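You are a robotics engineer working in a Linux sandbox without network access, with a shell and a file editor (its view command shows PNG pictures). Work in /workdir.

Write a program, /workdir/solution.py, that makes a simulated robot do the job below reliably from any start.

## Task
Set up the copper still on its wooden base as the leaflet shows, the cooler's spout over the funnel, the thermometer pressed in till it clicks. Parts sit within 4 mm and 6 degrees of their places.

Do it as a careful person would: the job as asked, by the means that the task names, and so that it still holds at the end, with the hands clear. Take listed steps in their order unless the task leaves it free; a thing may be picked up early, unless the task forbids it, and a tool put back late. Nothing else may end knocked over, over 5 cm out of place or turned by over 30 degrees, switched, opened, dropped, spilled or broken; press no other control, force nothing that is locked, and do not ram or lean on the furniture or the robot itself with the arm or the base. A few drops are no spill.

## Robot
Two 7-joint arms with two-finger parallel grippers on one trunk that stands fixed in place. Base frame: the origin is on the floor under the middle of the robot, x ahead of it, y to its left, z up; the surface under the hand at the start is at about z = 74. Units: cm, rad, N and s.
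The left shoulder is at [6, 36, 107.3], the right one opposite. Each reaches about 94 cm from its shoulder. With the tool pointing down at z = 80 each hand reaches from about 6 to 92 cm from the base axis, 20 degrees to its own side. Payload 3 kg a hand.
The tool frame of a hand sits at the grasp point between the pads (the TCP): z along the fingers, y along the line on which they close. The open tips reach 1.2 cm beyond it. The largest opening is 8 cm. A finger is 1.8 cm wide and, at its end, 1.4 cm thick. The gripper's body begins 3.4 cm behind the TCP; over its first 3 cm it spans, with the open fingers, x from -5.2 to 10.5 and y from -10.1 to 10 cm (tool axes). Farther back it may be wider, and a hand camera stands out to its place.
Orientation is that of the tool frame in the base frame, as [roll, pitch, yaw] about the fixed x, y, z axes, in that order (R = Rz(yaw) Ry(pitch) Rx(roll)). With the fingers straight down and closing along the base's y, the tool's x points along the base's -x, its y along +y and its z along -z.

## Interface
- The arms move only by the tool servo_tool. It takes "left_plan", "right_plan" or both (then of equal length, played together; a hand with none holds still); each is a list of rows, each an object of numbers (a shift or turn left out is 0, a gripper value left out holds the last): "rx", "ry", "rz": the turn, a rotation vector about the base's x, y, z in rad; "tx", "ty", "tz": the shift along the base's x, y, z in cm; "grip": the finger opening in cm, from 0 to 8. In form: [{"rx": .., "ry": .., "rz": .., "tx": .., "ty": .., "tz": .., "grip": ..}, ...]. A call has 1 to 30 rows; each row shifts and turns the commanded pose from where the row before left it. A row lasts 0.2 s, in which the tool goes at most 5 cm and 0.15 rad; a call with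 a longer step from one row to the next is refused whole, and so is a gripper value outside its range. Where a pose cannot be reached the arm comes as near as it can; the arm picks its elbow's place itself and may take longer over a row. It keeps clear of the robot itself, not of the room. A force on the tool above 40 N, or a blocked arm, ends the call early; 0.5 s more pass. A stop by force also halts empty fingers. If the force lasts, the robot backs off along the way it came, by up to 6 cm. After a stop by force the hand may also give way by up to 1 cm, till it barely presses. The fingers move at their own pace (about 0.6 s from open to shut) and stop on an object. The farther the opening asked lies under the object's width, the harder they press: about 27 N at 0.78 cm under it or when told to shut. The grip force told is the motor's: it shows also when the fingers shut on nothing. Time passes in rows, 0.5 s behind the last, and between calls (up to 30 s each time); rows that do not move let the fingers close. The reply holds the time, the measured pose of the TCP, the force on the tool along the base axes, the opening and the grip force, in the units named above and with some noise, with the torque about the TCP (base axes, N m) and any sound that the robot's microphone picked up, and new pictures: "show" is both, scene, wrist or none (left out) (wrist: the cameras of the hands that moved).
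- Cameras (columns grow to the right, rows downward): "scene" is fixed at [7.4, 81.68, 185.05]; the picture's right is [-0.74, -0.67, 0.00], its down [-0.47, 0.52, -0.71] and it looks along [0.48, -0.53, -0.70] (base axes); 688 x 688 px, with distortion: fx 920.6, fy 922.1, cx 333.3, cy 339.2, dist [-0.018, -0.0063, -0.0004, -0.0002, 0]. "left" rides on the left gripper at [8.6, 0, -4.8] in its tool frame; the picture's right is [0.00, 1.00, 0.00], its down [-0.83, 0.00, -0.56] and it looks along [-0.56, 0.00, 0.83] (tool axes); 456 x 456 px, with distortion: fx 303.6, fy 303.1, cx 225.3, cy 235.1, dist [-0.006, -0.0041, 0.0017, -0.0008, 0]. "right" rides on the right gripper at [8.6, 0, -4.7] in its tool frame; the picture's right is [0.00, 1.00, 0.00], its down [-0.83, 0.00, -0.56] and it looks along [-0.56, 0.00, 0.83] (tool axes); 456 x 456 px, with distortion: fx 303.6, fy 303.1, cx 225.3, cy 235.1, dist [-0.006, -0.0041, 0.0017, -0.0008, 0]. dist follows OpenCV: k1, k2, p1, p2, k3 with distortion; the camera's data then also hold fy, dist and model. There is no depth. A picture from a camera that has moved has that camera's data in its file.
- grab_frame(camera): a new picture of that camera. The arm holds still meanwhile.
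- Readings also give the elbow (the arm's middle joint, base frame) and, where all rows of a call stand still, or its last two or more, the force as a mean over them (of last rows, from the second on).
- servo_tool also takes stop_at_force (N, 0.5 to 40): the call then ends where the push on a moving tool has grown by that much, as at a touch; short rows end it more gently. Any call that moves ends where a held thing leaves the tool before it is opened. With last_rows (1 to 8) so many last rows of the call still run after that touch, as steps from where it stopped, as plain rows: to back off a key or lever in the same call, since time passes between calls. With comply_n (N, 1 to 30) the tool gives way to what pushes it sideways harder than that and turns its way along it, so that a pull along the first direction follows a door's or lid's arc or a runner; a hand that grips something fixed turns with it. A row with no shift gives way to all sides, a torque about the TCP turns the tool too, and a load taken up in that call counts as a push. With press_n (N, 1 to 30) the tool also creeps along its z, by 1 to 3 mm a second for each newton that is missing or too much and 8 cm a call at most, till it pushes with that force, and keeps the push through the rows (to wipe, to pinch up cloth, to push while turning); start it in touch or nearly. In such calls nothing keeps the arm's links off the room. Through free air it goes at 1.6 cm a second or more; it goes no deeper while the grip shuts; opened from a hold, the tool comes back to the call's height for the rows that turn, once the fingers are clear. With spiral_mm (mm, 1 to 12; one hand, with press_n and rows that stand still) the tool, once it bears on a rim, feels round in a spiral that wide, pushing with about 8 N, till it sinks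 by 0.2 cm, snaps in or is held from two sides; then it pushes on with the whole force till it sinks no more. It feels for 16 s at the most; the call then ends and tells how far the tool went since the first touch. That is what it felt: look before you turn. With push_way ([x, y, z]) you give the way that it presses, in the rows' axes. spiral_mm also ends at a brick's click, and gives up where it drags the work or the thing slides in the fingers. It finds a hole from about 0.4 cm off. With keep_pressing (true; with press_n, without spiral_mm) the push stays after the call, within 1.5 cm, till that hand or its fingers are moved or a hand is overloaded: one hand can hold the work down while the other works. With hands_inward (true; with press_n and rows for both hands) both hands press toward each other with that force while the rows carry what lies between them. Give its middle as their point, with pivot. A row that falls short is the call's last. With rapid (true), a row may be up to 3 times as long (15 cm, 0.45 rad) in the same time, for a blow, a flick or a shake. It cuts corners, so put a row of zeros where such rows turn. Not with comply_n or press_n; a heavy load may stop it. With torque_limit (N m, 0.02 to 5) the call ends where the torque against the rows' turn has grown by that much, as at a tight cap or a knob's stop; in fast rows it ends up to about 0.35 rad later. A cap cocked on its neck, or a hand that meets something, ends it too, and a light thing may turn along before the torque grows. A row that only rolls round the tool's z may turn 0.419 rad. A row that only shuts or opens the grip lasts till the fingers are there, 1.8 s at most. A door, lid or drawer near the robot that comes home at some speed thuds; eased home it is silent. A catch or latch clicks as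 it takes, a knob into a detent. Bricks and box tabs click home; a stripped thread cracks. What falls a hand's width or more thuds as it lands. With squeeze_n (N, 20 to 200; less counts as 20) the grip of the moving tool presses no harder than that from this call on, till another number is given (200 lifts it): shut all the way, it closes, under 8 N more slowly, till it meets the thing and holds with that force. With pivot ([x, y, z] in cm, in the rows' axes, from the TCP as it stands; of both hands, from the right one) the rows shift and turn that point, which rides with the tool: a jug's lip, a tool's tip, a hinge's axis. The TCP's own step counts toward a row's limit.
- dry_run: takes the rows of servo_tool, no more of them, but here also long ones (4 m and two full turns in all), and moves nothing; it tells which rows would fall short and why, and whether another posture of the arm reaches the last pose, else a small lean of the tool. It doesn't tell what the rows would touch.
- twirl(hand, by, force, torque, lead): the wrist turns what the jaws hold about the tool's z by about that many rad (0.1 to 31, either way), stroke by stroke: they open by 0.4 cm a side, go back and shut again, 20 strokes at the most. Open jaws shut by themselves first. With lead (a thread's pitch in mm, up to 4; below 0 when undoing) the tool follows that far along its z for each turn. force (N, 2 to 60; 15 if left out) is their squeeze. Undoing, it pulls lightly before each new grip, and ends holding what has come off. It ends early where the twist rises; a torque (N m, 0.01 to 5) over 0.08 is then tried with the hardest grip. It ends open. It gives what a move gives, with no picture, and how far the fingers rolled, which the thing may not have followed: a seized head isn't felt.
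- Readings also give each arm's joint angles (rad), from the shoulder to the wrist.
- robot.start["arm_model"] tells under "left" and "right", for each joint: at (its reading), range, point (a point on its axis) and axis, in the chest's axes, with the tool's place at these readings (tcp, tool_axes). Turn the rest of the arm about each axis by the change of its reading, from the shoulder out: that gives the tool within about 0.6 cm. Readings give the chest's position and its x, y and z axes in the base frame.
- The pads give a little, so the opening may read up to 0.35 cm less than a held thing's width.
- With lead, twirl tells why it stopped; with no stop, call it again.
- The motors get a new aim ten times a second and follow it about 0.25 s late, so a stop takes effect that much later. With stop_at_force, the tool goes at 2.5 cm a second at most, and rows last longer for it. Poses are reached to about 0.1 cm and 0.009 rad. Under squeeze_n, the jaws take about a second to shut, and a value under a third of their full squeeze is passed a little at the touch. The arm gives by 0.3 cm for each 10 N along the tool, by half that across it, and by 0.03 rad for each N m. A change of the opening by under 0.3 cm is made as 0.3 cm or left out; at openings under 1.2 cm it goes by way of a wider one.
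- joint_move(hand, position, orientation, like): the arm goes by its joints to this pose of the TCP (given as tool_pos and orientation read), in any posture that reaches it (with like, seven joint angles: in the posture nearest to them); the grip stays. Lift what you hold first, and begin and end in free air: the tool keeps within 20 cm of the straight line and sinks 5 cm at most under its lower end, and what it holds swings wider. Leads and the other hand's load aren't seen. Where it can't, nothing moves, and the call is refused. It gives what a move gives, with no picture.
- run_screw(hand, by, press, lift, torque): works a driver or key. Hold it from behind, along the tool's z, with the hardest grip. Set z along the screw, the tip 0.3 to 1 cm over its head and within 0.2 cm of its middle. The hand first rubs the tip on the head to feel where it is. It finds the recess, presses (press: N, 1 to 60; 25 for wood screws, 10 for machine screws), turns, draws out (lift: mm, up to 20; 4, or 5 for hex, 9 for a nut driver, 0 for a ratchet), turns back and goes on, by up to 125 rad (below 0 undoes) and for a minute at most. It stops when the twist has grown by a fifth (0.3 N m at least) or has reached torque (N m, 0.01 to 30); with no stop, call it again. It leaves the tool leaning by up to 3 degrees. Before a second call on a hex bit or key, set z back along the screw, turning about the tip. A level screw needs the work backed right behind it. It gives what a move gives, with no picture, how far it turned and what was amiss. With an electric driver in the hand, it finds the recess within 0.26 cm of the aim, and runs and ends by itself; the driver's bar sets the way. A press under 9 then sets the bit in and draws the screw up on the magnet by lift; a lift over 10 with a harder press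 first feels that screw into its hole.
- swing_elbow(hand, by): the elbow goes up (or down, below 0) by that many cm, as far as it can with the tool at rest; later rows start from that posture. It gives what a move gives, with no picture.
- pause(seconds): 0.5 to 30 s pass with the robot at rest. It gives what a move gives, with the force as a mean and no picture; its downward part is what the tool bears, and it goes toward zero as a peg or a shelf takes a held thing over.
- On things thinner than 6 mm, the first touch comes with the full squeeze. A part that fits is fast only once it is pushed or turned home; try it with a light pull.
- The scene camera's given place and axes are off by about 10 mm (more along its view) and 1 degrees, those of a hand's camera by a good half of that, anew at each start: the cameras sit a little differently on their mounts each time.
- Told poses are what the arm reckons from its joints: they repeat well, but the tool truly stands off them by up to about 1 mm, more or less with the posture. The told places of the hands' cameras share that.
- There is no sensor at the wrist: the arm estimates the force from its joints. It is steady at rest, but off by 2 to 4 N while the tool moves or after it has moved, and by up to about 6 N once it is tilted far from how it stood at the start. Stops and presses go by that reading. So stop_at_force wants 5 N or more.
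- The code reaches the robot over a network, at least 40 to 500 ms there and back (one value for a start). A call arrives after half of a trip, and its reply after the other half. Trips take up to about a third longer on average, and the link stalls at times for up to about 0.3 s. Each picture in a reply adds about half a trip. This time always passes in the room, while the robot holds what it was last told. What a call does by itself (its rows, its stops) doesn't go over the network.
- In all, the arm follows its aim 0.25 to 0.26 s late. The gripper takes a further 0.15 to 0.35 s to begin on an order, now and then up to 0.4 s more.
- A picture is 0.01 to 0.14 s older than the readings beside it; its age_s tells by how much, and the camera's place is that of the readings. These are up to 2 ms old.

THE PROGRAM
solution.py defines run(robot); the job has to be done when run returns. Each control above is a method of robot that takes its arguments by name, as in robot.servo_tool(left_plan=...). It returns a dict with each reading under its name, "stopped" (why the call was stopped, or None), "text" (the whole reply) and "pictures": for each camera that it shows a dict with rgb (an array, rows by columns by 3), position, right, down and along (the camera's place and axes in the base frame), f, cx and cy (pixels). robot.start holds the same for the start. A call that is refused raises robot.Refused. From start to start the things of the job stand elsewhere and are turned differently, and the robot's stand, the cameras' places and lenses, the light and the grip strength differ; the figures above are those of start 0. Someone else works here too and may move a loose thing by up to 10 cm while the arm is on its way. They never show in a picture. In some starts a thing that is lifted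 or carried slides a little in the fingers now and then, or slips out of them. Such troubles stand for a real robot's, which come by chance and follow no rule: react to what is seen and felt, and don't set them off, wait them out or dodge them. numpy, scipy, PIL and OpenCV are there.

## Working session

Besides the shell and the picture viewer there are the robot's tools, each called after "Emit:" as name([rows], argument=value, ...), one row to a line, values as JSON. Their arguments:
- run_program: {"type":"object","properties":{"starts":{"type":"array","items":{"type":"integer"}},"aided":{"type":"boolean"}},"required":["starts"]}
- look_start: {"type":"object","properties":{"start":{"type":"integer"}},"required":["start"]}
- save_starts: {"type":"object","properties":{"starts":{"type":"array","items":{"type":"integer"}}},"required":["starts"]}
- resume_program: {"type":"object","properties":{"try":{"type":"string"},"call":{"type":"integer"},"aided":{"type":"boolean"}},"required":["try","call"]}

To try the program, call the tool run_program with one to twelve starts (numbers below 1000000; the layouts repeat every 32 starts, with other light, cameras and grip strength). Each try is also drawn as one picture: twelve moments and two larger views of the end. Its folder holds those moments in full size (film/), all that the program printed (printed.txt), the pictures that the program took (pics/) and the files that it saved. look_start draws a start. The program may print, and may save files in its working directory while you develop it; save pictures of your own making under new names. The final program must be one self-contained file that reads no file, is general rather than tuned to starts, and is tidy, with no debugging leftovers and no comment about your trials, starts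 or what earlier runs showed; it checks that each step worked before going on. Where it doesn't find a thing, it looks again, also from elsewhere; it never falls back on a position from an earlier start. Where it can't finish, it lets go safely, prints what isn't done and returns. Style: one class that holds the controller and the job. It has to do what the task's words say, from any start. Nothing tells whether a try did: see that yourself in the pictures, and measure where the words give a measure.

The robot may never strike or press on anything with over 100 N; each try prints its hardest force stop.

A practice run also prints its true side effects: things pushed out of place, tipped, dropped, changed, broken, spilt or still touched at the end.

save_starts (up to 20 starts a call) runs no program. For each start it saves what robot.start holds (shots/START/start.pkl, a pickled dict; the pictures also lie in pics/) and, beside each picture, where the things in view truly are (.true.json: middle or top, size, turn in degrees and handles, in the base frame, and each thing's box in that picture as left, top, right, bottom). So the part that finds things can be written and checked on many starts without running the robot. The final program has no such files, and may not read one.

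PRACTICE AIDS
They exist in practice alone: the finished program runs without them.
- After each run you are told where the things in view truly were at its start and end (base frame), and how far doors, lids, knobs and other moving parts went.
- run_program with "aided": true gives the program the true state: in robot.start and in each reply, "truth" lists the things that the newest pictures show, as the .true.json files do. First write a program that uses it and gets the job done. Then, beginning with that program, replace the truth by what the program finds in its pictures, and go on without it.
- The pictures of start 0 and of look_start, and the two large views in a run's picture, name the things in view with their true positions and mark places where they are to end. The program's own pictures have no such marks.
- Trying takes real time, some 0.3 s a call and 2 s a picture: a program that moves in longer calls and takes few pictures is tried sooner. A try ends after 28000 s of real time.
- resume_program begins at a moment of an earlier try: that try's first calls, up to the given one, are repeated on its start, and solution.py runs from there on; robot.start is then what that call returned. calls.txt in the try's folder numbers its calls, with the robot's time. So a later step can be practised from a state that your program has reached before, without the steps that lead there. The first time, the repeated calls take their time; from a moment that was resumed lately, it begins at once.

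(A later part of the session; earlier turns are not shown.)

Emit:
run_program(starts=[1], aided=true)

```text
start 1: the program ran to its end; ended at 97 s after 42 calls; force stops 0; side effects: none; picture: runs/021_start1/film.png
truly, at the start (base frame, cm): still base middle [79.2, 4.1, 79.2], turned -83.0 degrees; spirit burner middle [59.8, 28.4, 75.9], turned -93.0 degrees; stove ring middle [71.0, 28.2, 77.1], turned -92.0 degrees; copper pot middle [84.2, 28.1, 78.9], turned -97.0 degrees; rosemary sieve middle [58.8, 39.2, 77.4], turned -95.0 degrees; copper dome middle [82.5, 45.3, 78.3], turned -118.0 degrees; small flask middle [63.6, 11.7, 76.3], turned -100.0 degrees; small funnel middle [58.0, -0.8, 77.3], turned -93.0 degrees; copper cooler middle [84.1, -19.9, 78.2], turned -83.0 degrees; copper coil middle [77.3, -33.0, 79.6], turned -70.0 degrees; swan neck pipe middle [62.1, -23.8, 80.2], turned -107.0 degrees; thermometer middle [58.3, 4.6, 77.1], turned -93.0 degrees; pipe holder middle [62.1, -23.8, 77.3], turned -107.0 degrees; drilled block middle [58.1, 1.9, 75.5], turned -93.0 degrees
truly, at the end (base frame, cm): still base middle [79.2, 4.1, 79.2], turned -83.0 degrees; spirit burner middle [59.8, 28.4, 75.9], turned -93.0 degrees; stove ring middle [71.0, 28.2, 77.1], turned -92.0 degrees; copper pot middle [84.2, 28.1, 78.9], turned -97.0 degrees; rosemary sieve middle [58.8, 39.2, 77.4], turned -95.0 degrees; copper dome middle [82.5, 45.3, 78.3], turned -118.0 degrees; small flask middle [63.6, 11.7, 76.3], turned -100.0 degrees; small funnel middle [58.0, -0.8, 77.3], turned -93.0 degrees; copper cooler middle [84.1, -19.9, 78.2], turned -83.0 degrees; swan neck pipe middle [62.1, -23.8, 80.2], turned -107.0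 degrees; thermometer middle [58.3, 4.6, 77.1], turned -93.0 degrees; pipe holder middle [62.1, -23.8, 77.3], turned -107.0 degrees
0.00/0.00: model 1.22 touch 1.28; -0.50/0.00: model 1.33 touch 1.57; -0.80/0.00: model 1.32 touch 1.59; -1.00/0.00: model 2.01 touch 1.98; -1.25/0.00: model 3.53 touch 3.56; 0.40/0.00: model 1.32 touch 1.53; 0.60/0.00: model 2.76 touch 1.57; 0.85/0.00: model 5.37 touch 4.00; 0.00/0.20: model 1.62 touch 1.79; 0.00/0.45: model 2.06 touch 2.36
```

```bash
cd /workdir/dev && wc -l src/* && cat build.sh && cat src/10_head.py src/25_job.py
```

```text
   86 src/10_head.py
  129 src/20_models.py
  187 src/25_job.py
  110 src/30_pictures.py
  389 src/40_class.py
  116 src/50_survey.py
  338 src/60_work.py
    3 src/90_run.py
 1358 total
#!/bin/bash
cd /workdir/dev
cat src/*.py > still.py
if [ -n "$1" ]; then cat still.py devwrap.py $1 > ../solution.py; else cp still.py ../solution.py; fi
"""Set up the copper still on its wooden base, in the order of the leaflet.

Every thing has a small 3-D model. The hand cameras find it by colour, then fit the model's outline
to the edges in the pictures; the same fit calibrates the cameras. Units: cm, rad, N.
"""
from collections import Counter
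from itertools import product
from types import SimpleNamespace as Record

import cv2
import numpy as np
from scipy.ndimage import maximum_filter1d
from scipy.optimize import least_squares
from scipy.spatial import cKDTree
from scipy.spatial.transform import Rotation


# ---------------------------------------------------------------- poses (4 x 4 matrices)

DOWN = np.diag([-1.0, 1, -1, 1])


def pose(shift=(0, 0, 0), turn=(0, 0, 0)):
    T = np.eye(4)
    T[:3, :3] = cv2.Rodrigues(np.array(turn, float))[0]
    T[:3, 3] = shift
    return T


def spin(angle):
    return pose(turn=(0, 0, angle))


def inverse(T):
    out = np.eye(4)
    out[:3, :3] = T[:3, :3].T
    out[:3, 3] = -T[:3, :3].T @ T[:3, 3]
    return out


def apply(T, points):
    return np.asarray(points, float) @ T[:3, :3].T + T[:3, 3]


def raised(T, height):
    return pose((0, 0, height)) @ T


def backed(tool, distance):
    return tool @ pose((0, 0, -distance))


def difference(start, end):
    """The shift and the turn, about the base axes, that lead from one pose to another."""
    return end[:3, 3] - start[:3, 3], Rotation.from_matrix(end[:3, :3] @ start[:3, :3].T).as_rotvec()


def heading(T):
    return np.arctan2(T[1, 0], T[0, 0])


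def lean(T):
    return np.arccos(np.clip(T[2, 2], -1, 1))


def upper_side(T):
    """The turn about a frame's z axis at which its side faces up."""
    return np.arctan2(T[2, 1], T[2, 0]) if lean(T) > 1e-3 else 0.0


def upright(T):
    return pose(T[:3, 3], (0, 0, heading(T)))


def wrap(angle, period=2 * np.pi):
    return (angle + period / 2) % period - period / 2


def lattice(*axes):
    return np.stack(np.meshgrid(*axes), -1).reshape(-1, len(axes))


def unit(v):
    return v / (np.linalg.norm(v, axis=-1, keepdims=True) + 1e-12)


# Mean and spread of (log red/green, log blue/green, log brightness) against the table top.
COLOURS = dict(
    b=((0.25, -0.63, -0.55), (0.09, 0.20, 0.55)), c=((0.52, -0.48, -0.75), (0.14, 0.22, 0.70)),
    d=((0.24, -0.24, -0.65), (0.05, 0.07, 0.45)), g=((-0.16, -0.31, -0.80), (0.06, 0.10, 0.50)),
    k=((0.00, 0.00, -1.25), (0.07, 0.09, 0.38)), o=((0.20, -0.34, -0.40), (0.05, 0.09, 0.45)),
    s=((0.00, -0.04, -0.30), (0.06, 0.10, 0.45)), t=((-0.27, -0.04, -0.05), (0.11, 0.07, 0.50)),
    u=((0.00, 0.27, -0.55), (0.07, 0.13, 0.50)), w=((-0.02, 0.01, 0.30), (0.05, 0.06, 0.30)),
)

# What stands in what at the start.
RACKS = dict(holder=dict(pipe=pose((0, 0, 1.6))),
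             block=dict(funnel=pose((2.7, 0, 1.9)), thermometer=pose((-2.7, 0, 0.88))))


def step(hand, on, seat, depth, grip, width, folds=0, wall=0.0):
    """One step of the leaflet: the part sits at `seat` in the frame of the part `on`, `depth` below where it
    first touches. It is held at the height `grip`, where it is `width` thick: across its axis, or by its wall
    at the radius `wall`. It fits in `folds` turns about its axis (0: in any)."""
    return Record(hand=hand, on=on, seat=seat, depth=depth, grip=grip, width=width, folds=folds, wall=wall)


STEPS = dict(
    burner=step("left", "base", (-7.5, 3, 2.0), 0.6, 2.05, 4.72),
    stove=step("left", "base", (-7.5, 3, 2.0), 0.6, 5.4, 0.42, folds=6, wall=4.49),
    pot=step("left", "stove", (0, 0, 5.2), 1.0, 8.9, 4.9),
    sieve=step("left", "pot", (0, 0, 5.8), 4.0, 6.1, 1.1),
    dome=step("left", "pot", (0, 0, 8.9), 1.2, 7.9, 2.28),
    flask=step("left", "base", (7.5, -5.5, 2.0), 0.6, 4.6, 2.13),
    funnel=step("right", "flask", (0, 0, 3.6), 1.1, 2.55, 3.72),
    cooler=step("right", "base", (7.5, 3, 9.5), 1.0, 7.5, 0.38, folds=1, wall=3.87),
    coil=step("right", "cooler", (0, 0, 0.4), 8.1, 10.3, 2.24),
    pipe=step("right", "dome", (7.5, 0, 3.6), 1.4, 8.09, 1.1, folds=1),
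    thermometer=step("left", "pipe", (-7.5, 0, 7.1), 2.1, 3.7, 3.31),
)
SUPPORTS = {name: [part.on] + ["coil"] * (name == "pipe") for name, part in STEPS.items()}
RACK_OF = {name: rack for rack, names in RACKS.items() for name in names}
LOOSE = "pot", "cooler", "stove", "holder", "block", "dome", "coil", "burner", "sieve", "flask"
KEYED = {"base": 1, "holder": 1, "block": 1, "pipe": 1, "cooler": 1, "stove": 6, "coil": 1}

# For fallen parts: a second place to hold them (frame, width, wall), and the lean at which they lie at rest.
SECOND_HOLD = dict(
    stove=(pose((0, 0, 0.76)) @ DOWN, 0.42, 4.49), flask=(pose((0, 0, 1.4)), 4.72, 0),
    funnel=(pose((0, 0, -0.35)) @ DOWN, 1.3, 0), pipe=(pose((7.5, 0, 3.3)), 1.1, 0),
    thermometer=(pose((0, 0, 1.75)) @ DOWN, 1.36, 0))
LYING = dict(pot=2.1, dome=2.1, flask=1.97, sieve=1.47, pipe=1.69)


def resting(name, T):
    """A part turned as T, with its middle over the origin and its lowest point on it."""
    shape = SHAPES[name]
    return pose(-np.r_[apply(T, shape.middle)[:2], apply(T, shape.spots)[:, 2].min()]) @ T


def any_way_up(name, pitch=0.22):
    """Evenly spread ways in which a fallen part may lie."""
    turns = []
    for tip in np.linspace(0, np.pi, 1 + 2 * round(np.pi / 2 / pitch)):
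        for yaw in np.linspace(0, 2 * np.pi, max(1, round(2 * np.pi * np.sin(tip) / pitch)), endpoint=False):
            for twist in np.arange(0, 2 * np.pi, pitch) if name == "pipe" else [0]:
                turns.append(spin(yaw) @ pose(turn=(0, tip, 0)) @ spin(twist))
    return np.array([resting(name, T) for T in turns if name != "pipe" or abs(T[2, 0]) < 0.6])


# ---------------------------------------------------------------- the robot

SHOULDERS = dict(left=np.array([6, 36, 107.3]), right=np.array([6, -36, 107.3]))
OTHER = dict(left="right", right="left")
SIDE = dict(left=1, right=-1)
UPPER_ARM, FOREARM, WRIST_OFFSET, WRIST_TO_TCP = 32.66, 39.28, 8.8, 20.7
FULL_STRETCH = 71.6
ROLL_MIDDLE, ROLL_REACH = 0.78, 2.6
IMPOSSIBLE = 100
GAPE = 1.6
TABLE_HEIGHT = 74.05
WORK_AREA = (48, 104), (-48, 58)

FINGER = solid(box((-1.05, -0.05, -1.1), (1.05, 1.6, 1.35), "k"), box((-1.3, 0.6, -4), (1.3, 2.7, -0.3), "w"))
PALM = solid(box((-2.8, -10.3, -11), (2.8, 10.3, -3.4), "w"), box((-5.3, -5.3, -30), (5.3, 5.3, -11), "w"))

# Balls (x, y, z, radius) that cover the hand and, from its pad outward, a finger.
HAND_BALLS = np.array(
    [(x, y, -4.8, 1.35) for x in (-0.9, 0.9) for y in np.linspace(-8.8, 8.8, 13)]
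    + [(0, y, -8, 2.9) for y in np.linspace(-7.4, 7.4, 7)]
    + [(-3.7, y, z, 1.6) for y in (-0.8, 0.8) for z in (-5, -7)]
    + [(9, 0, -5.6, 2.3), (6, 0, -8.2, 1.3), (0, 0, -14, 5.2), (0, 0, -20, 5.5), (0, 0, -26, 6)])
FINGER_BALLS = np.array([(-0.35, 0.7, 0.5, 0.72), (0.35, 0.7, 0.5, 0.72), (-0.35, 0.8, -0.6, 0.8),
                         (0.35, 0.8, -0.6, 0.8), (0, 1.3, -2.2, 1.3)])


def finger_balls(opening):
    one = FINGER_BALLS + [0, opening / 2, 0, 0]
    return np.r_[one, one * [1, -1, 1, 1]]


def tool_pose(point, yaw=0.0, tilt=0.0):
    """Fingers down, leaning by `tilt` so that they point away along the direction `yaw`."""
    return pose(point, (0, 0, yaw)) @ pose(turn=(0, -tilt, 0)) @ DOWN


def bearing(hand, point):
    way = np.asarray(point)[:2] - SHOULDERS[hand][:2]
    return np.arctan2(way[1], way[0])


def posture(hand, tools):
    """For tool poses: the distance from shoulder to wrist, the wrist's roll, and how far it is bent back."""
    z = tools[..., :3, 2]
    flange = tools[..., :3, 3] - WRIST_TO_TCP * z - SHOULDERS[hand]
    outward = unit(flange * [1, 1, 0])
    forward = unit(outward - (outward * z).sum(-1, keepdims=True) * z)
    across = flange - (flange * z).sum(-1, keepdims=True) * z
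    far = np.linalg.norm(flange, axis=-1, keepdims=True) > 70
    wrist = flange - WRIST_OFFSET * np.where(far, unit(across), forward)
    stretch = np.linalg.norm(wrist, axis=-1)
    roll = np.arctan2((forward * tools[..., :3, 1]).sum(-1), -(forward * tools[..., :3, 0]).sum(-1))
    opening = np.clip((FOREARM ** 2 + stretch ** 2 - UPPER_ARM ** 2) / (2 * FOREARM * stretch), -1, 1)
    slope = np.arccos(opening) - np.arcsin(wrist[..., 2] / stretch) + 0.21
    return stretch, SIDE[hand] * roll, slope - np.arctan2(-z[..., 2], (z * outward).sum(-1))


def strain(hand, tools, rise):
    """What it costs the arm to take these tool poses, and to go up and back from them."""
    cost = 0
    for poses in (tools, raised(tools, rise), backed(tools, 3.5)):
        stretch, roll, bend = posture(hand, poses)
        beyond = (stretch > FULL_STRETCH - 0.4) | (np.abs(wrap(roll - ROLL_MIDDLE)) > ROLL_REACH) | (bend > 0.5)
        cost = cost + (np.maximum(stretch - 66, 0) / 5) ** 2 + 0.4 * roll ** 2 + 20 * np.maximum(bend - 0.2, 0) ** 2
        cost = cost + 3 * IMPOSSIBLE * beyond
    return cost / 3


def reachable(hand, tools):
    """The poses, drawn toward the shoulder as far as the arm's length asks for."""
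    tools = tools.copy()
    for _ in range(100):
        far = posture(hand, tools)[0] > FULL_STRETCH - 0.6
        if not far.any():
            break
        tools[..., :3, 3] -= 0.3 * far[..., None] * unit((tools[..., :3, 3] - SHOULDERS[hand]) * [1, 1, 0])
    return tools


def blend(hand, start, goal, stride):
    """Poses from one to another, half a row apart, between which the wrist doesn't have to roll past its stop."""
    ends = []
    for T in (start, goal):
        swing = unit(np.cross([0, 0, -1], T[:3, 2])) * lean(T @ DOWN)
        middle = bearing(hand, T[:3, 3]) - SIDE[hand] * ROLL_MIDDLE
        ends.append(np.r_[T[:3, 3], swing, middle + wrap(heading(pose(turn=-swing) @ T @ DOWN) - middle)])
    change = ends[1] - ends[0]
    rows = int(max(np.linalg.norm(change[:2]) / stride, np.linalg.norm(change[3:]) / 0.13)) + 1
    return np.array([pose(x[:3], x[3:6]) @ spin(x[6]) @ DOWN for x in np.linspace(*ends, 2 * rows + 1)])


def grips_round(frame, width, wall, lying, tilts, lifts=(0,), handicap=0):
    """Grips that close across the z axis of a frame, or on a wall round it, with the pads reaching 1.2 cm below
    its origin. A lift draws the pads off the axis, so that they stay clear of the table."""
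    tilt, lift, side = lattice(tilts, (0,) if wall else lifts, list({wall, -wall})).T
    points = np.c_[-lift * np.sin(tilt), side, 1.2 * (np.abs(np.cos(tilt)) - 1) + 0.9 * np.abs(np.sin(tilt))]
    tools = np.array([tool_pose(point, 0, angle) for point, angle in zip(points, tilt)])
    turns = np.array([frame @ spin(upper_side(lying @ frame) + k * np.pi / 18) for k in range(36)])
    awkward = handicap + 8 * lift ** 2 + (0.5 if handicap else 3) * tilt ** 2
    return Record(tools=(turns[:, None] @ tools).reshape(-1, 4, 4), awkward=np.tile(awkward, 36), width=width)


def grips_for(name, lying):
    """Families of grips on a part that lies so: the tool's poses in the part's frame, and how awkward each is."""
    part, tilts, lifts = STEPS[name], np.arange(-2.6, 2.61, 0.1), (0, 0.3, 0.6, 0.9)
    if name == "pipe":
        roll, pitch = lattice(np.arange(-0.7, 0.71, 0.1), np.arange(0, 0.61, 0.1)).T
        arch = pose((-1, 0, part.grip), (0, 0.115, 0))
        tools = np.array([arch @ pose(turn=(a, 0, 0)) @ tool_pose((0, 0, 0), np.pi, b) for a, b in zip(roll, pitch)])
        yield Record(tools=tools, awkward=2 * roll ** 2 + 2 * pitch ** 2, width=part.width)
    else:
        hold = pose((0, 0, part.grip)), part.width, part.wall
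        yield grips_round(*hold, lying, np.arange(0, 1.0, 0.08))
        yield grips_round(*hold, lying, tilts, lifts, handicap=10)
    if name in SECOND_HOLD:
        yield grips_round(*SECOND_HOLD[name], lying, tilts, lifts, handicap=10)


class GiveUp(Exception):
    """The job can't be finished."""


class Slipped(Exception):
    """The part has left the fingers."""
```

```bash
cd /workdir/dev && cat src/20_models.py
```

```text
# ---------------------------------------------------------------- models of the things

def skin(rings, paints, crease=0.6):
    """Faces and edges of a surface through rings of points; one paint letter for each band."""
    count, sides = rings.shape[:2]
    paints = np.array(list(paints.ljust(count - 1, paints[-1])))
    onward = np.roll(rings, -1, axis=1)
    a, b, c, d = rings[:-1], onward[:-1], onward[1:], rings[1:]
    normal = unit(np.cross(c - a, d - b))
    beside = np.roll(normal, 1, axis=1)
    closed = np.allclose(rings[0], rings[-1])
    below = np.concatenate([normal[-1:] if closed else normal[:1], normal])
    above = np.concatenate([normal, normal[-1:]])
    sharp = (below * above).sum(-1) < np.cos(crease)
    sharp[1:-1] |= (paints[1:] != paints[:-1])[:, None]
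    last = count - closed

    def flat(*arrays):
        return np.concatenate([array.reshape(-1, *array.shape[2:]) for array in arrays])

    return dict(faces=flat(np.stack([a, b, c], 2), np.stack([a, c, d], 2)), normals=flat(normal, normal),
                paints=np.tile(np.repeat(paints, sides), 2),
                start=flat(rings[:last], a), end=flat(onward[:last], d),
                side1=flat(below[:last], beside), side2=flat(above[:last], normal),
                sharp=flat(sharp[:last], (beside * normal).sum(-1) < 0.2))


def circle(sides):
    """A polygon whose mean radius is 1."""
    angle = np.arange(sides) * 2 * np.pi / sides
    return np.array([np.cos(angle), np.sin(angle)]) * (1 + 3.3 / sides ** 2)


def lathe(profile, paints, at=(0, 0, 0)):
    """A body of revolution; its (radius, height) profile runs up the outside."""
    radius, height = np.array(profile, float).T
    cos, sin = circle(int(np.clip(8 * round(radius.max() + 1.7), 16, 48)))
    rings = np.stack([np.outer(radius, cos), np.outer(radius, sin), np.outer(height, np.ones_like(cos))], -1)
    return skin(rings + at, paints)


def tube(path, radius, paint, across, sides=12):
    path = np.array(path, float)
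    steps = unit(np.diff(path, axis=0))
    along = unit(np.r_[steps[:1], steps[1:] + steps[:-1], steps[-1:]])
    u = unit(np.cross(across, along))
    cos, sin = radius * circle(sides)[..., None]
    return skin(path[:, None] + u[:, None] * cos + np.cross(along, u)[:, None] * sin, paint, crease=2)


def box(low, high, paint, T=np.eye(4)):
    (x0, y0, z0), (x1, y1, z1) = low, high
    corners = np.array([[x0, y0], [x1, y0], [x1, y1], [x0, y1]])
    middle = np.tile(corners.mean(0), (4, 1))
    levels = (middle, z0), (corners, z0), (corners, z1), (middle, z1)
    return skin(apply(T, [np.c_[xy, np.full(4, z)] for xy, z in levels]), paint)


def solid(*pieces):
    """Joins pieces into one shape, with evenly spread points on its surface."""
    shape = Record(**{key: np.concatenate([piece[key] for piece in pieces]) for key in pieces[0]})
    a, b, c = shape.faces.transpose(1, 0, 2)
    area = np.linalg.norm(np.cross(b - a, c - a), axis=1) / 2
    random = np.random.default_rng(0)
    count = int(max(600, 5 * area.sum()))
    face = random.choice(len(area), count, p=area / area.sum())
    shape.spots = (shape.faces[face] * random.dirichlet((1, 1, 1), count)[..., None]).sum(1)
    shape.spot_normals, shape.spot_paints = shape.normals[face], shape.paints[face]
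    shape.faces, shape.normals, shape.paints = (each[area > 1e-6] for each in (shape.faces, shape.normals, shape.paints))
    shape.middle = (shape.spots.min(0) + shape.spots.max(0)) / 2
    shape.radius = np.linalg.norm(shape.spots - shape.middle, axis=1).max()
    return shape


def helix(radius, pitch, top, angles):
    return np.c_[radius * np.cos(angles), radius * np.sin(angles), top + pitch * (angles - angles[-1]) / (2 * np.pi)]


# Paints: b brass, c copper, d dark wood, g green, k black, o light wood, s steel, t teal, u blue, w white.
COIL_TOP = lathe([(0.35, 8.49), (1.13, 9.08), (1.13, 11.19), (0.82, 11.19), (0.61, 10.97), (0.61, 9.4), (0, 9.4)],
                 "cbbbbc")
SOCKET = solid(COIL_TOP)
SHAPES = dict(
    base=solid(
        box((-14.96, -9.48, 0), (14.96, 9.48, 1.85), "d"),
        lathe([(4.2, 2), (4.2, 2.51), (2.45, 2.51), (2.45, 2)], "b", at=(-7.5, 3, 0)),
        lathe([(2.9, 2), (2.9, 2.48), (2.5, 2.48), (2.5, 2)], "b", at=(7.5, -5.5, 0)),
        lathe([(2.79, 2), (2.79, 2.43), (0.96, 3.18), (0.96, 9.13), (4.58, 9.13), (4.58, 10.5), (4.22, 10.5),
               (4.03, 10.16), (4.03, 9.5), (0, 9.5)], "k", at=(7.5, 3, 0))),
    burner=solid(lathe([(0, 0), (2.39, 0), (2.39, 2.13), (0.69, 2.75), (0.69, 3.25), (0.38, 3.25), (0.38, 3.86),
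                        (0, 3.86)], "bbbbbw")),
    stove=solid(
        lathe([(4.3, 0), (4.63, 0), (4.63, 1.19), (4.3, 1.19), (4.3, 0)], "k"),
        lathe([(4.3, 4.6), (4.63, 4.6), (4.63, 6.16), (4.3, 6.16), (4.3, 4.6)], "k"),
        *(box((4.34, -0.48, 1.1), (4.61, 0.48, 4.7), "k", spin(k * np.pi / 3)) for k in range(6))),
    pot=solid(lathe([(0, 0), (3.9, 0), (4.2, 0.3), (4.2, 0.8), (5.1, 1.35), (5.38, 2), (5.55, 2.7), (5.55, 3.4),
                     (5.47, 4.1), (5.14, 4.9), (4.69, 5.5), (4.12, 6.1), (3.3, 6.7), (2.45, 7.12), (2.45, 9.8),
                     (2.25, 9.8), (2.25, 6), (0, 6)], "c")),
    sieve=solid(lathe([(0, 0), (1.87, 0), (2.13, 0.33), (2.13, 4.02), (2.47, 4.02), (2.47, 4.32), (1.96, 4.32),
                       (0.59, 4.46), (0.59, 6.6), (0.39, 6.81), (0, 6.81)], "ssssssgs")),
    dome=solid(lathe([(0, 0), (2.87, 0), (2.87, 1.46), (3.43, 2.1), (3.78, 2.9), (3.73, 3.7), (3.26, 4.7), (2.13, 5.7),
                      (1.14, 6.47), (1.14, 8.6), (0.82, 8.6), (0.61, 8.4), (0.61, 6), (0, 6)], "ccccccccbbbc")),
    flask=solid(lathe([(0, 0), (2.39, 0), (2.39, 1.55), (1.1, 3.4), (1.1, 4.67), (0.74, 4.67), (0.74, 3), (0, 3)],
                      "t")),
    funnel=solid(lathe([(0, 0), (0.45, 0), (0.68, 0.3), (0.68, 0.87), (1.92, 1.9), (1.92, 2.75), (1.95, 2.84),
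                        (1.69, 2.84), (1.69, 2.02), (0, 1)], "sssssuus")),
    cooler=solid(
        lathe([(0, 0), (3.97, 0), (3.97, 8.44), (3.73, 8.44), (3.73, 0.3), (0, 0.3)], "c"),
        *(lathe([(3.9, z), (4.04, z), (4.04, z + 0.4), (3.9, z + 0.4)], "b") for z in (2.12, 6.72)),
        tube([(0, -3.9, 0.83), (0, -7.91, 0.71), (0, -8.51, 0.33)], 0.37, "b", across=(1, 0, 0))),
    coil=solid(
        tube(helix(3.21, 1.09, 6.25, np.linspace(-32, 0.3, 100)), 0.35, "c", across=(0, 0, 1), sides=8),
        tube([(3.08, 0.95, 6.25), (1.2, 2.02, 6.49), (0.24, 0.34, 7.11), (0, 0, 7.95), (0, 0, 8.7)], 0.35, "c",
             across=(1, -0.1, 0), sides=8),
        lathe([(3.52, 0), (3.52, 0.25), (2.74, 0.25), (2.74, 0), (3.52, 0)], "c"),
        COIL_TOP),
    pipe=solid(
        lathe([(0, 3.6), (0.38, 3.6), (0.55, 3.95), (0.55, 5), (1.04, 5), (1.04, 5.58), (0.77, 5.58), (0.77, 9.18),
               (0.44, 9.18), (0.27, 8.93), (0.27, 7), (0, 7)], "bbbbbbc", at=(-7.5, 0, 0)),
        lathe([(0, 0), (0.38, 0), (0.55, 0.35), (0.55, 1.4), (1.04, 1.4), (1.04, 1.98), (0, 1.98)], "b", at=(7.5, 0, 0)),
        tube([(-6.84, 0, 6.45), (-3.46, 0, 8.34), (1.57, 0, 7.78), (6.95, 0, 4.87), (7.5, 0, 3.78), (7.5, 0, 1.9)],
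             0.56, "c", across=(0, 1, 0))),
    thermometer=solid(lathe([(0, 0), (0.22, 0.3), (0.22, 2.1), (0.7, 2.1), (0.7, 3.07), (1.69, 3.07), (1.69, 4.27),
                             (1.48, 4.43), (0, 4.43)], "ssbbsssw")),
    holder=solid(box((-9.78, -3.18, 0), (-5.51, 3.18, 6.54), "o"), box((-5.51, -3.18, 0), (9.78, 3.18, 2.94), "o")),
    block=solid(box((-4.98, -2.49, 0), (4.98, 2.49, 2.96), "o")),
)
```

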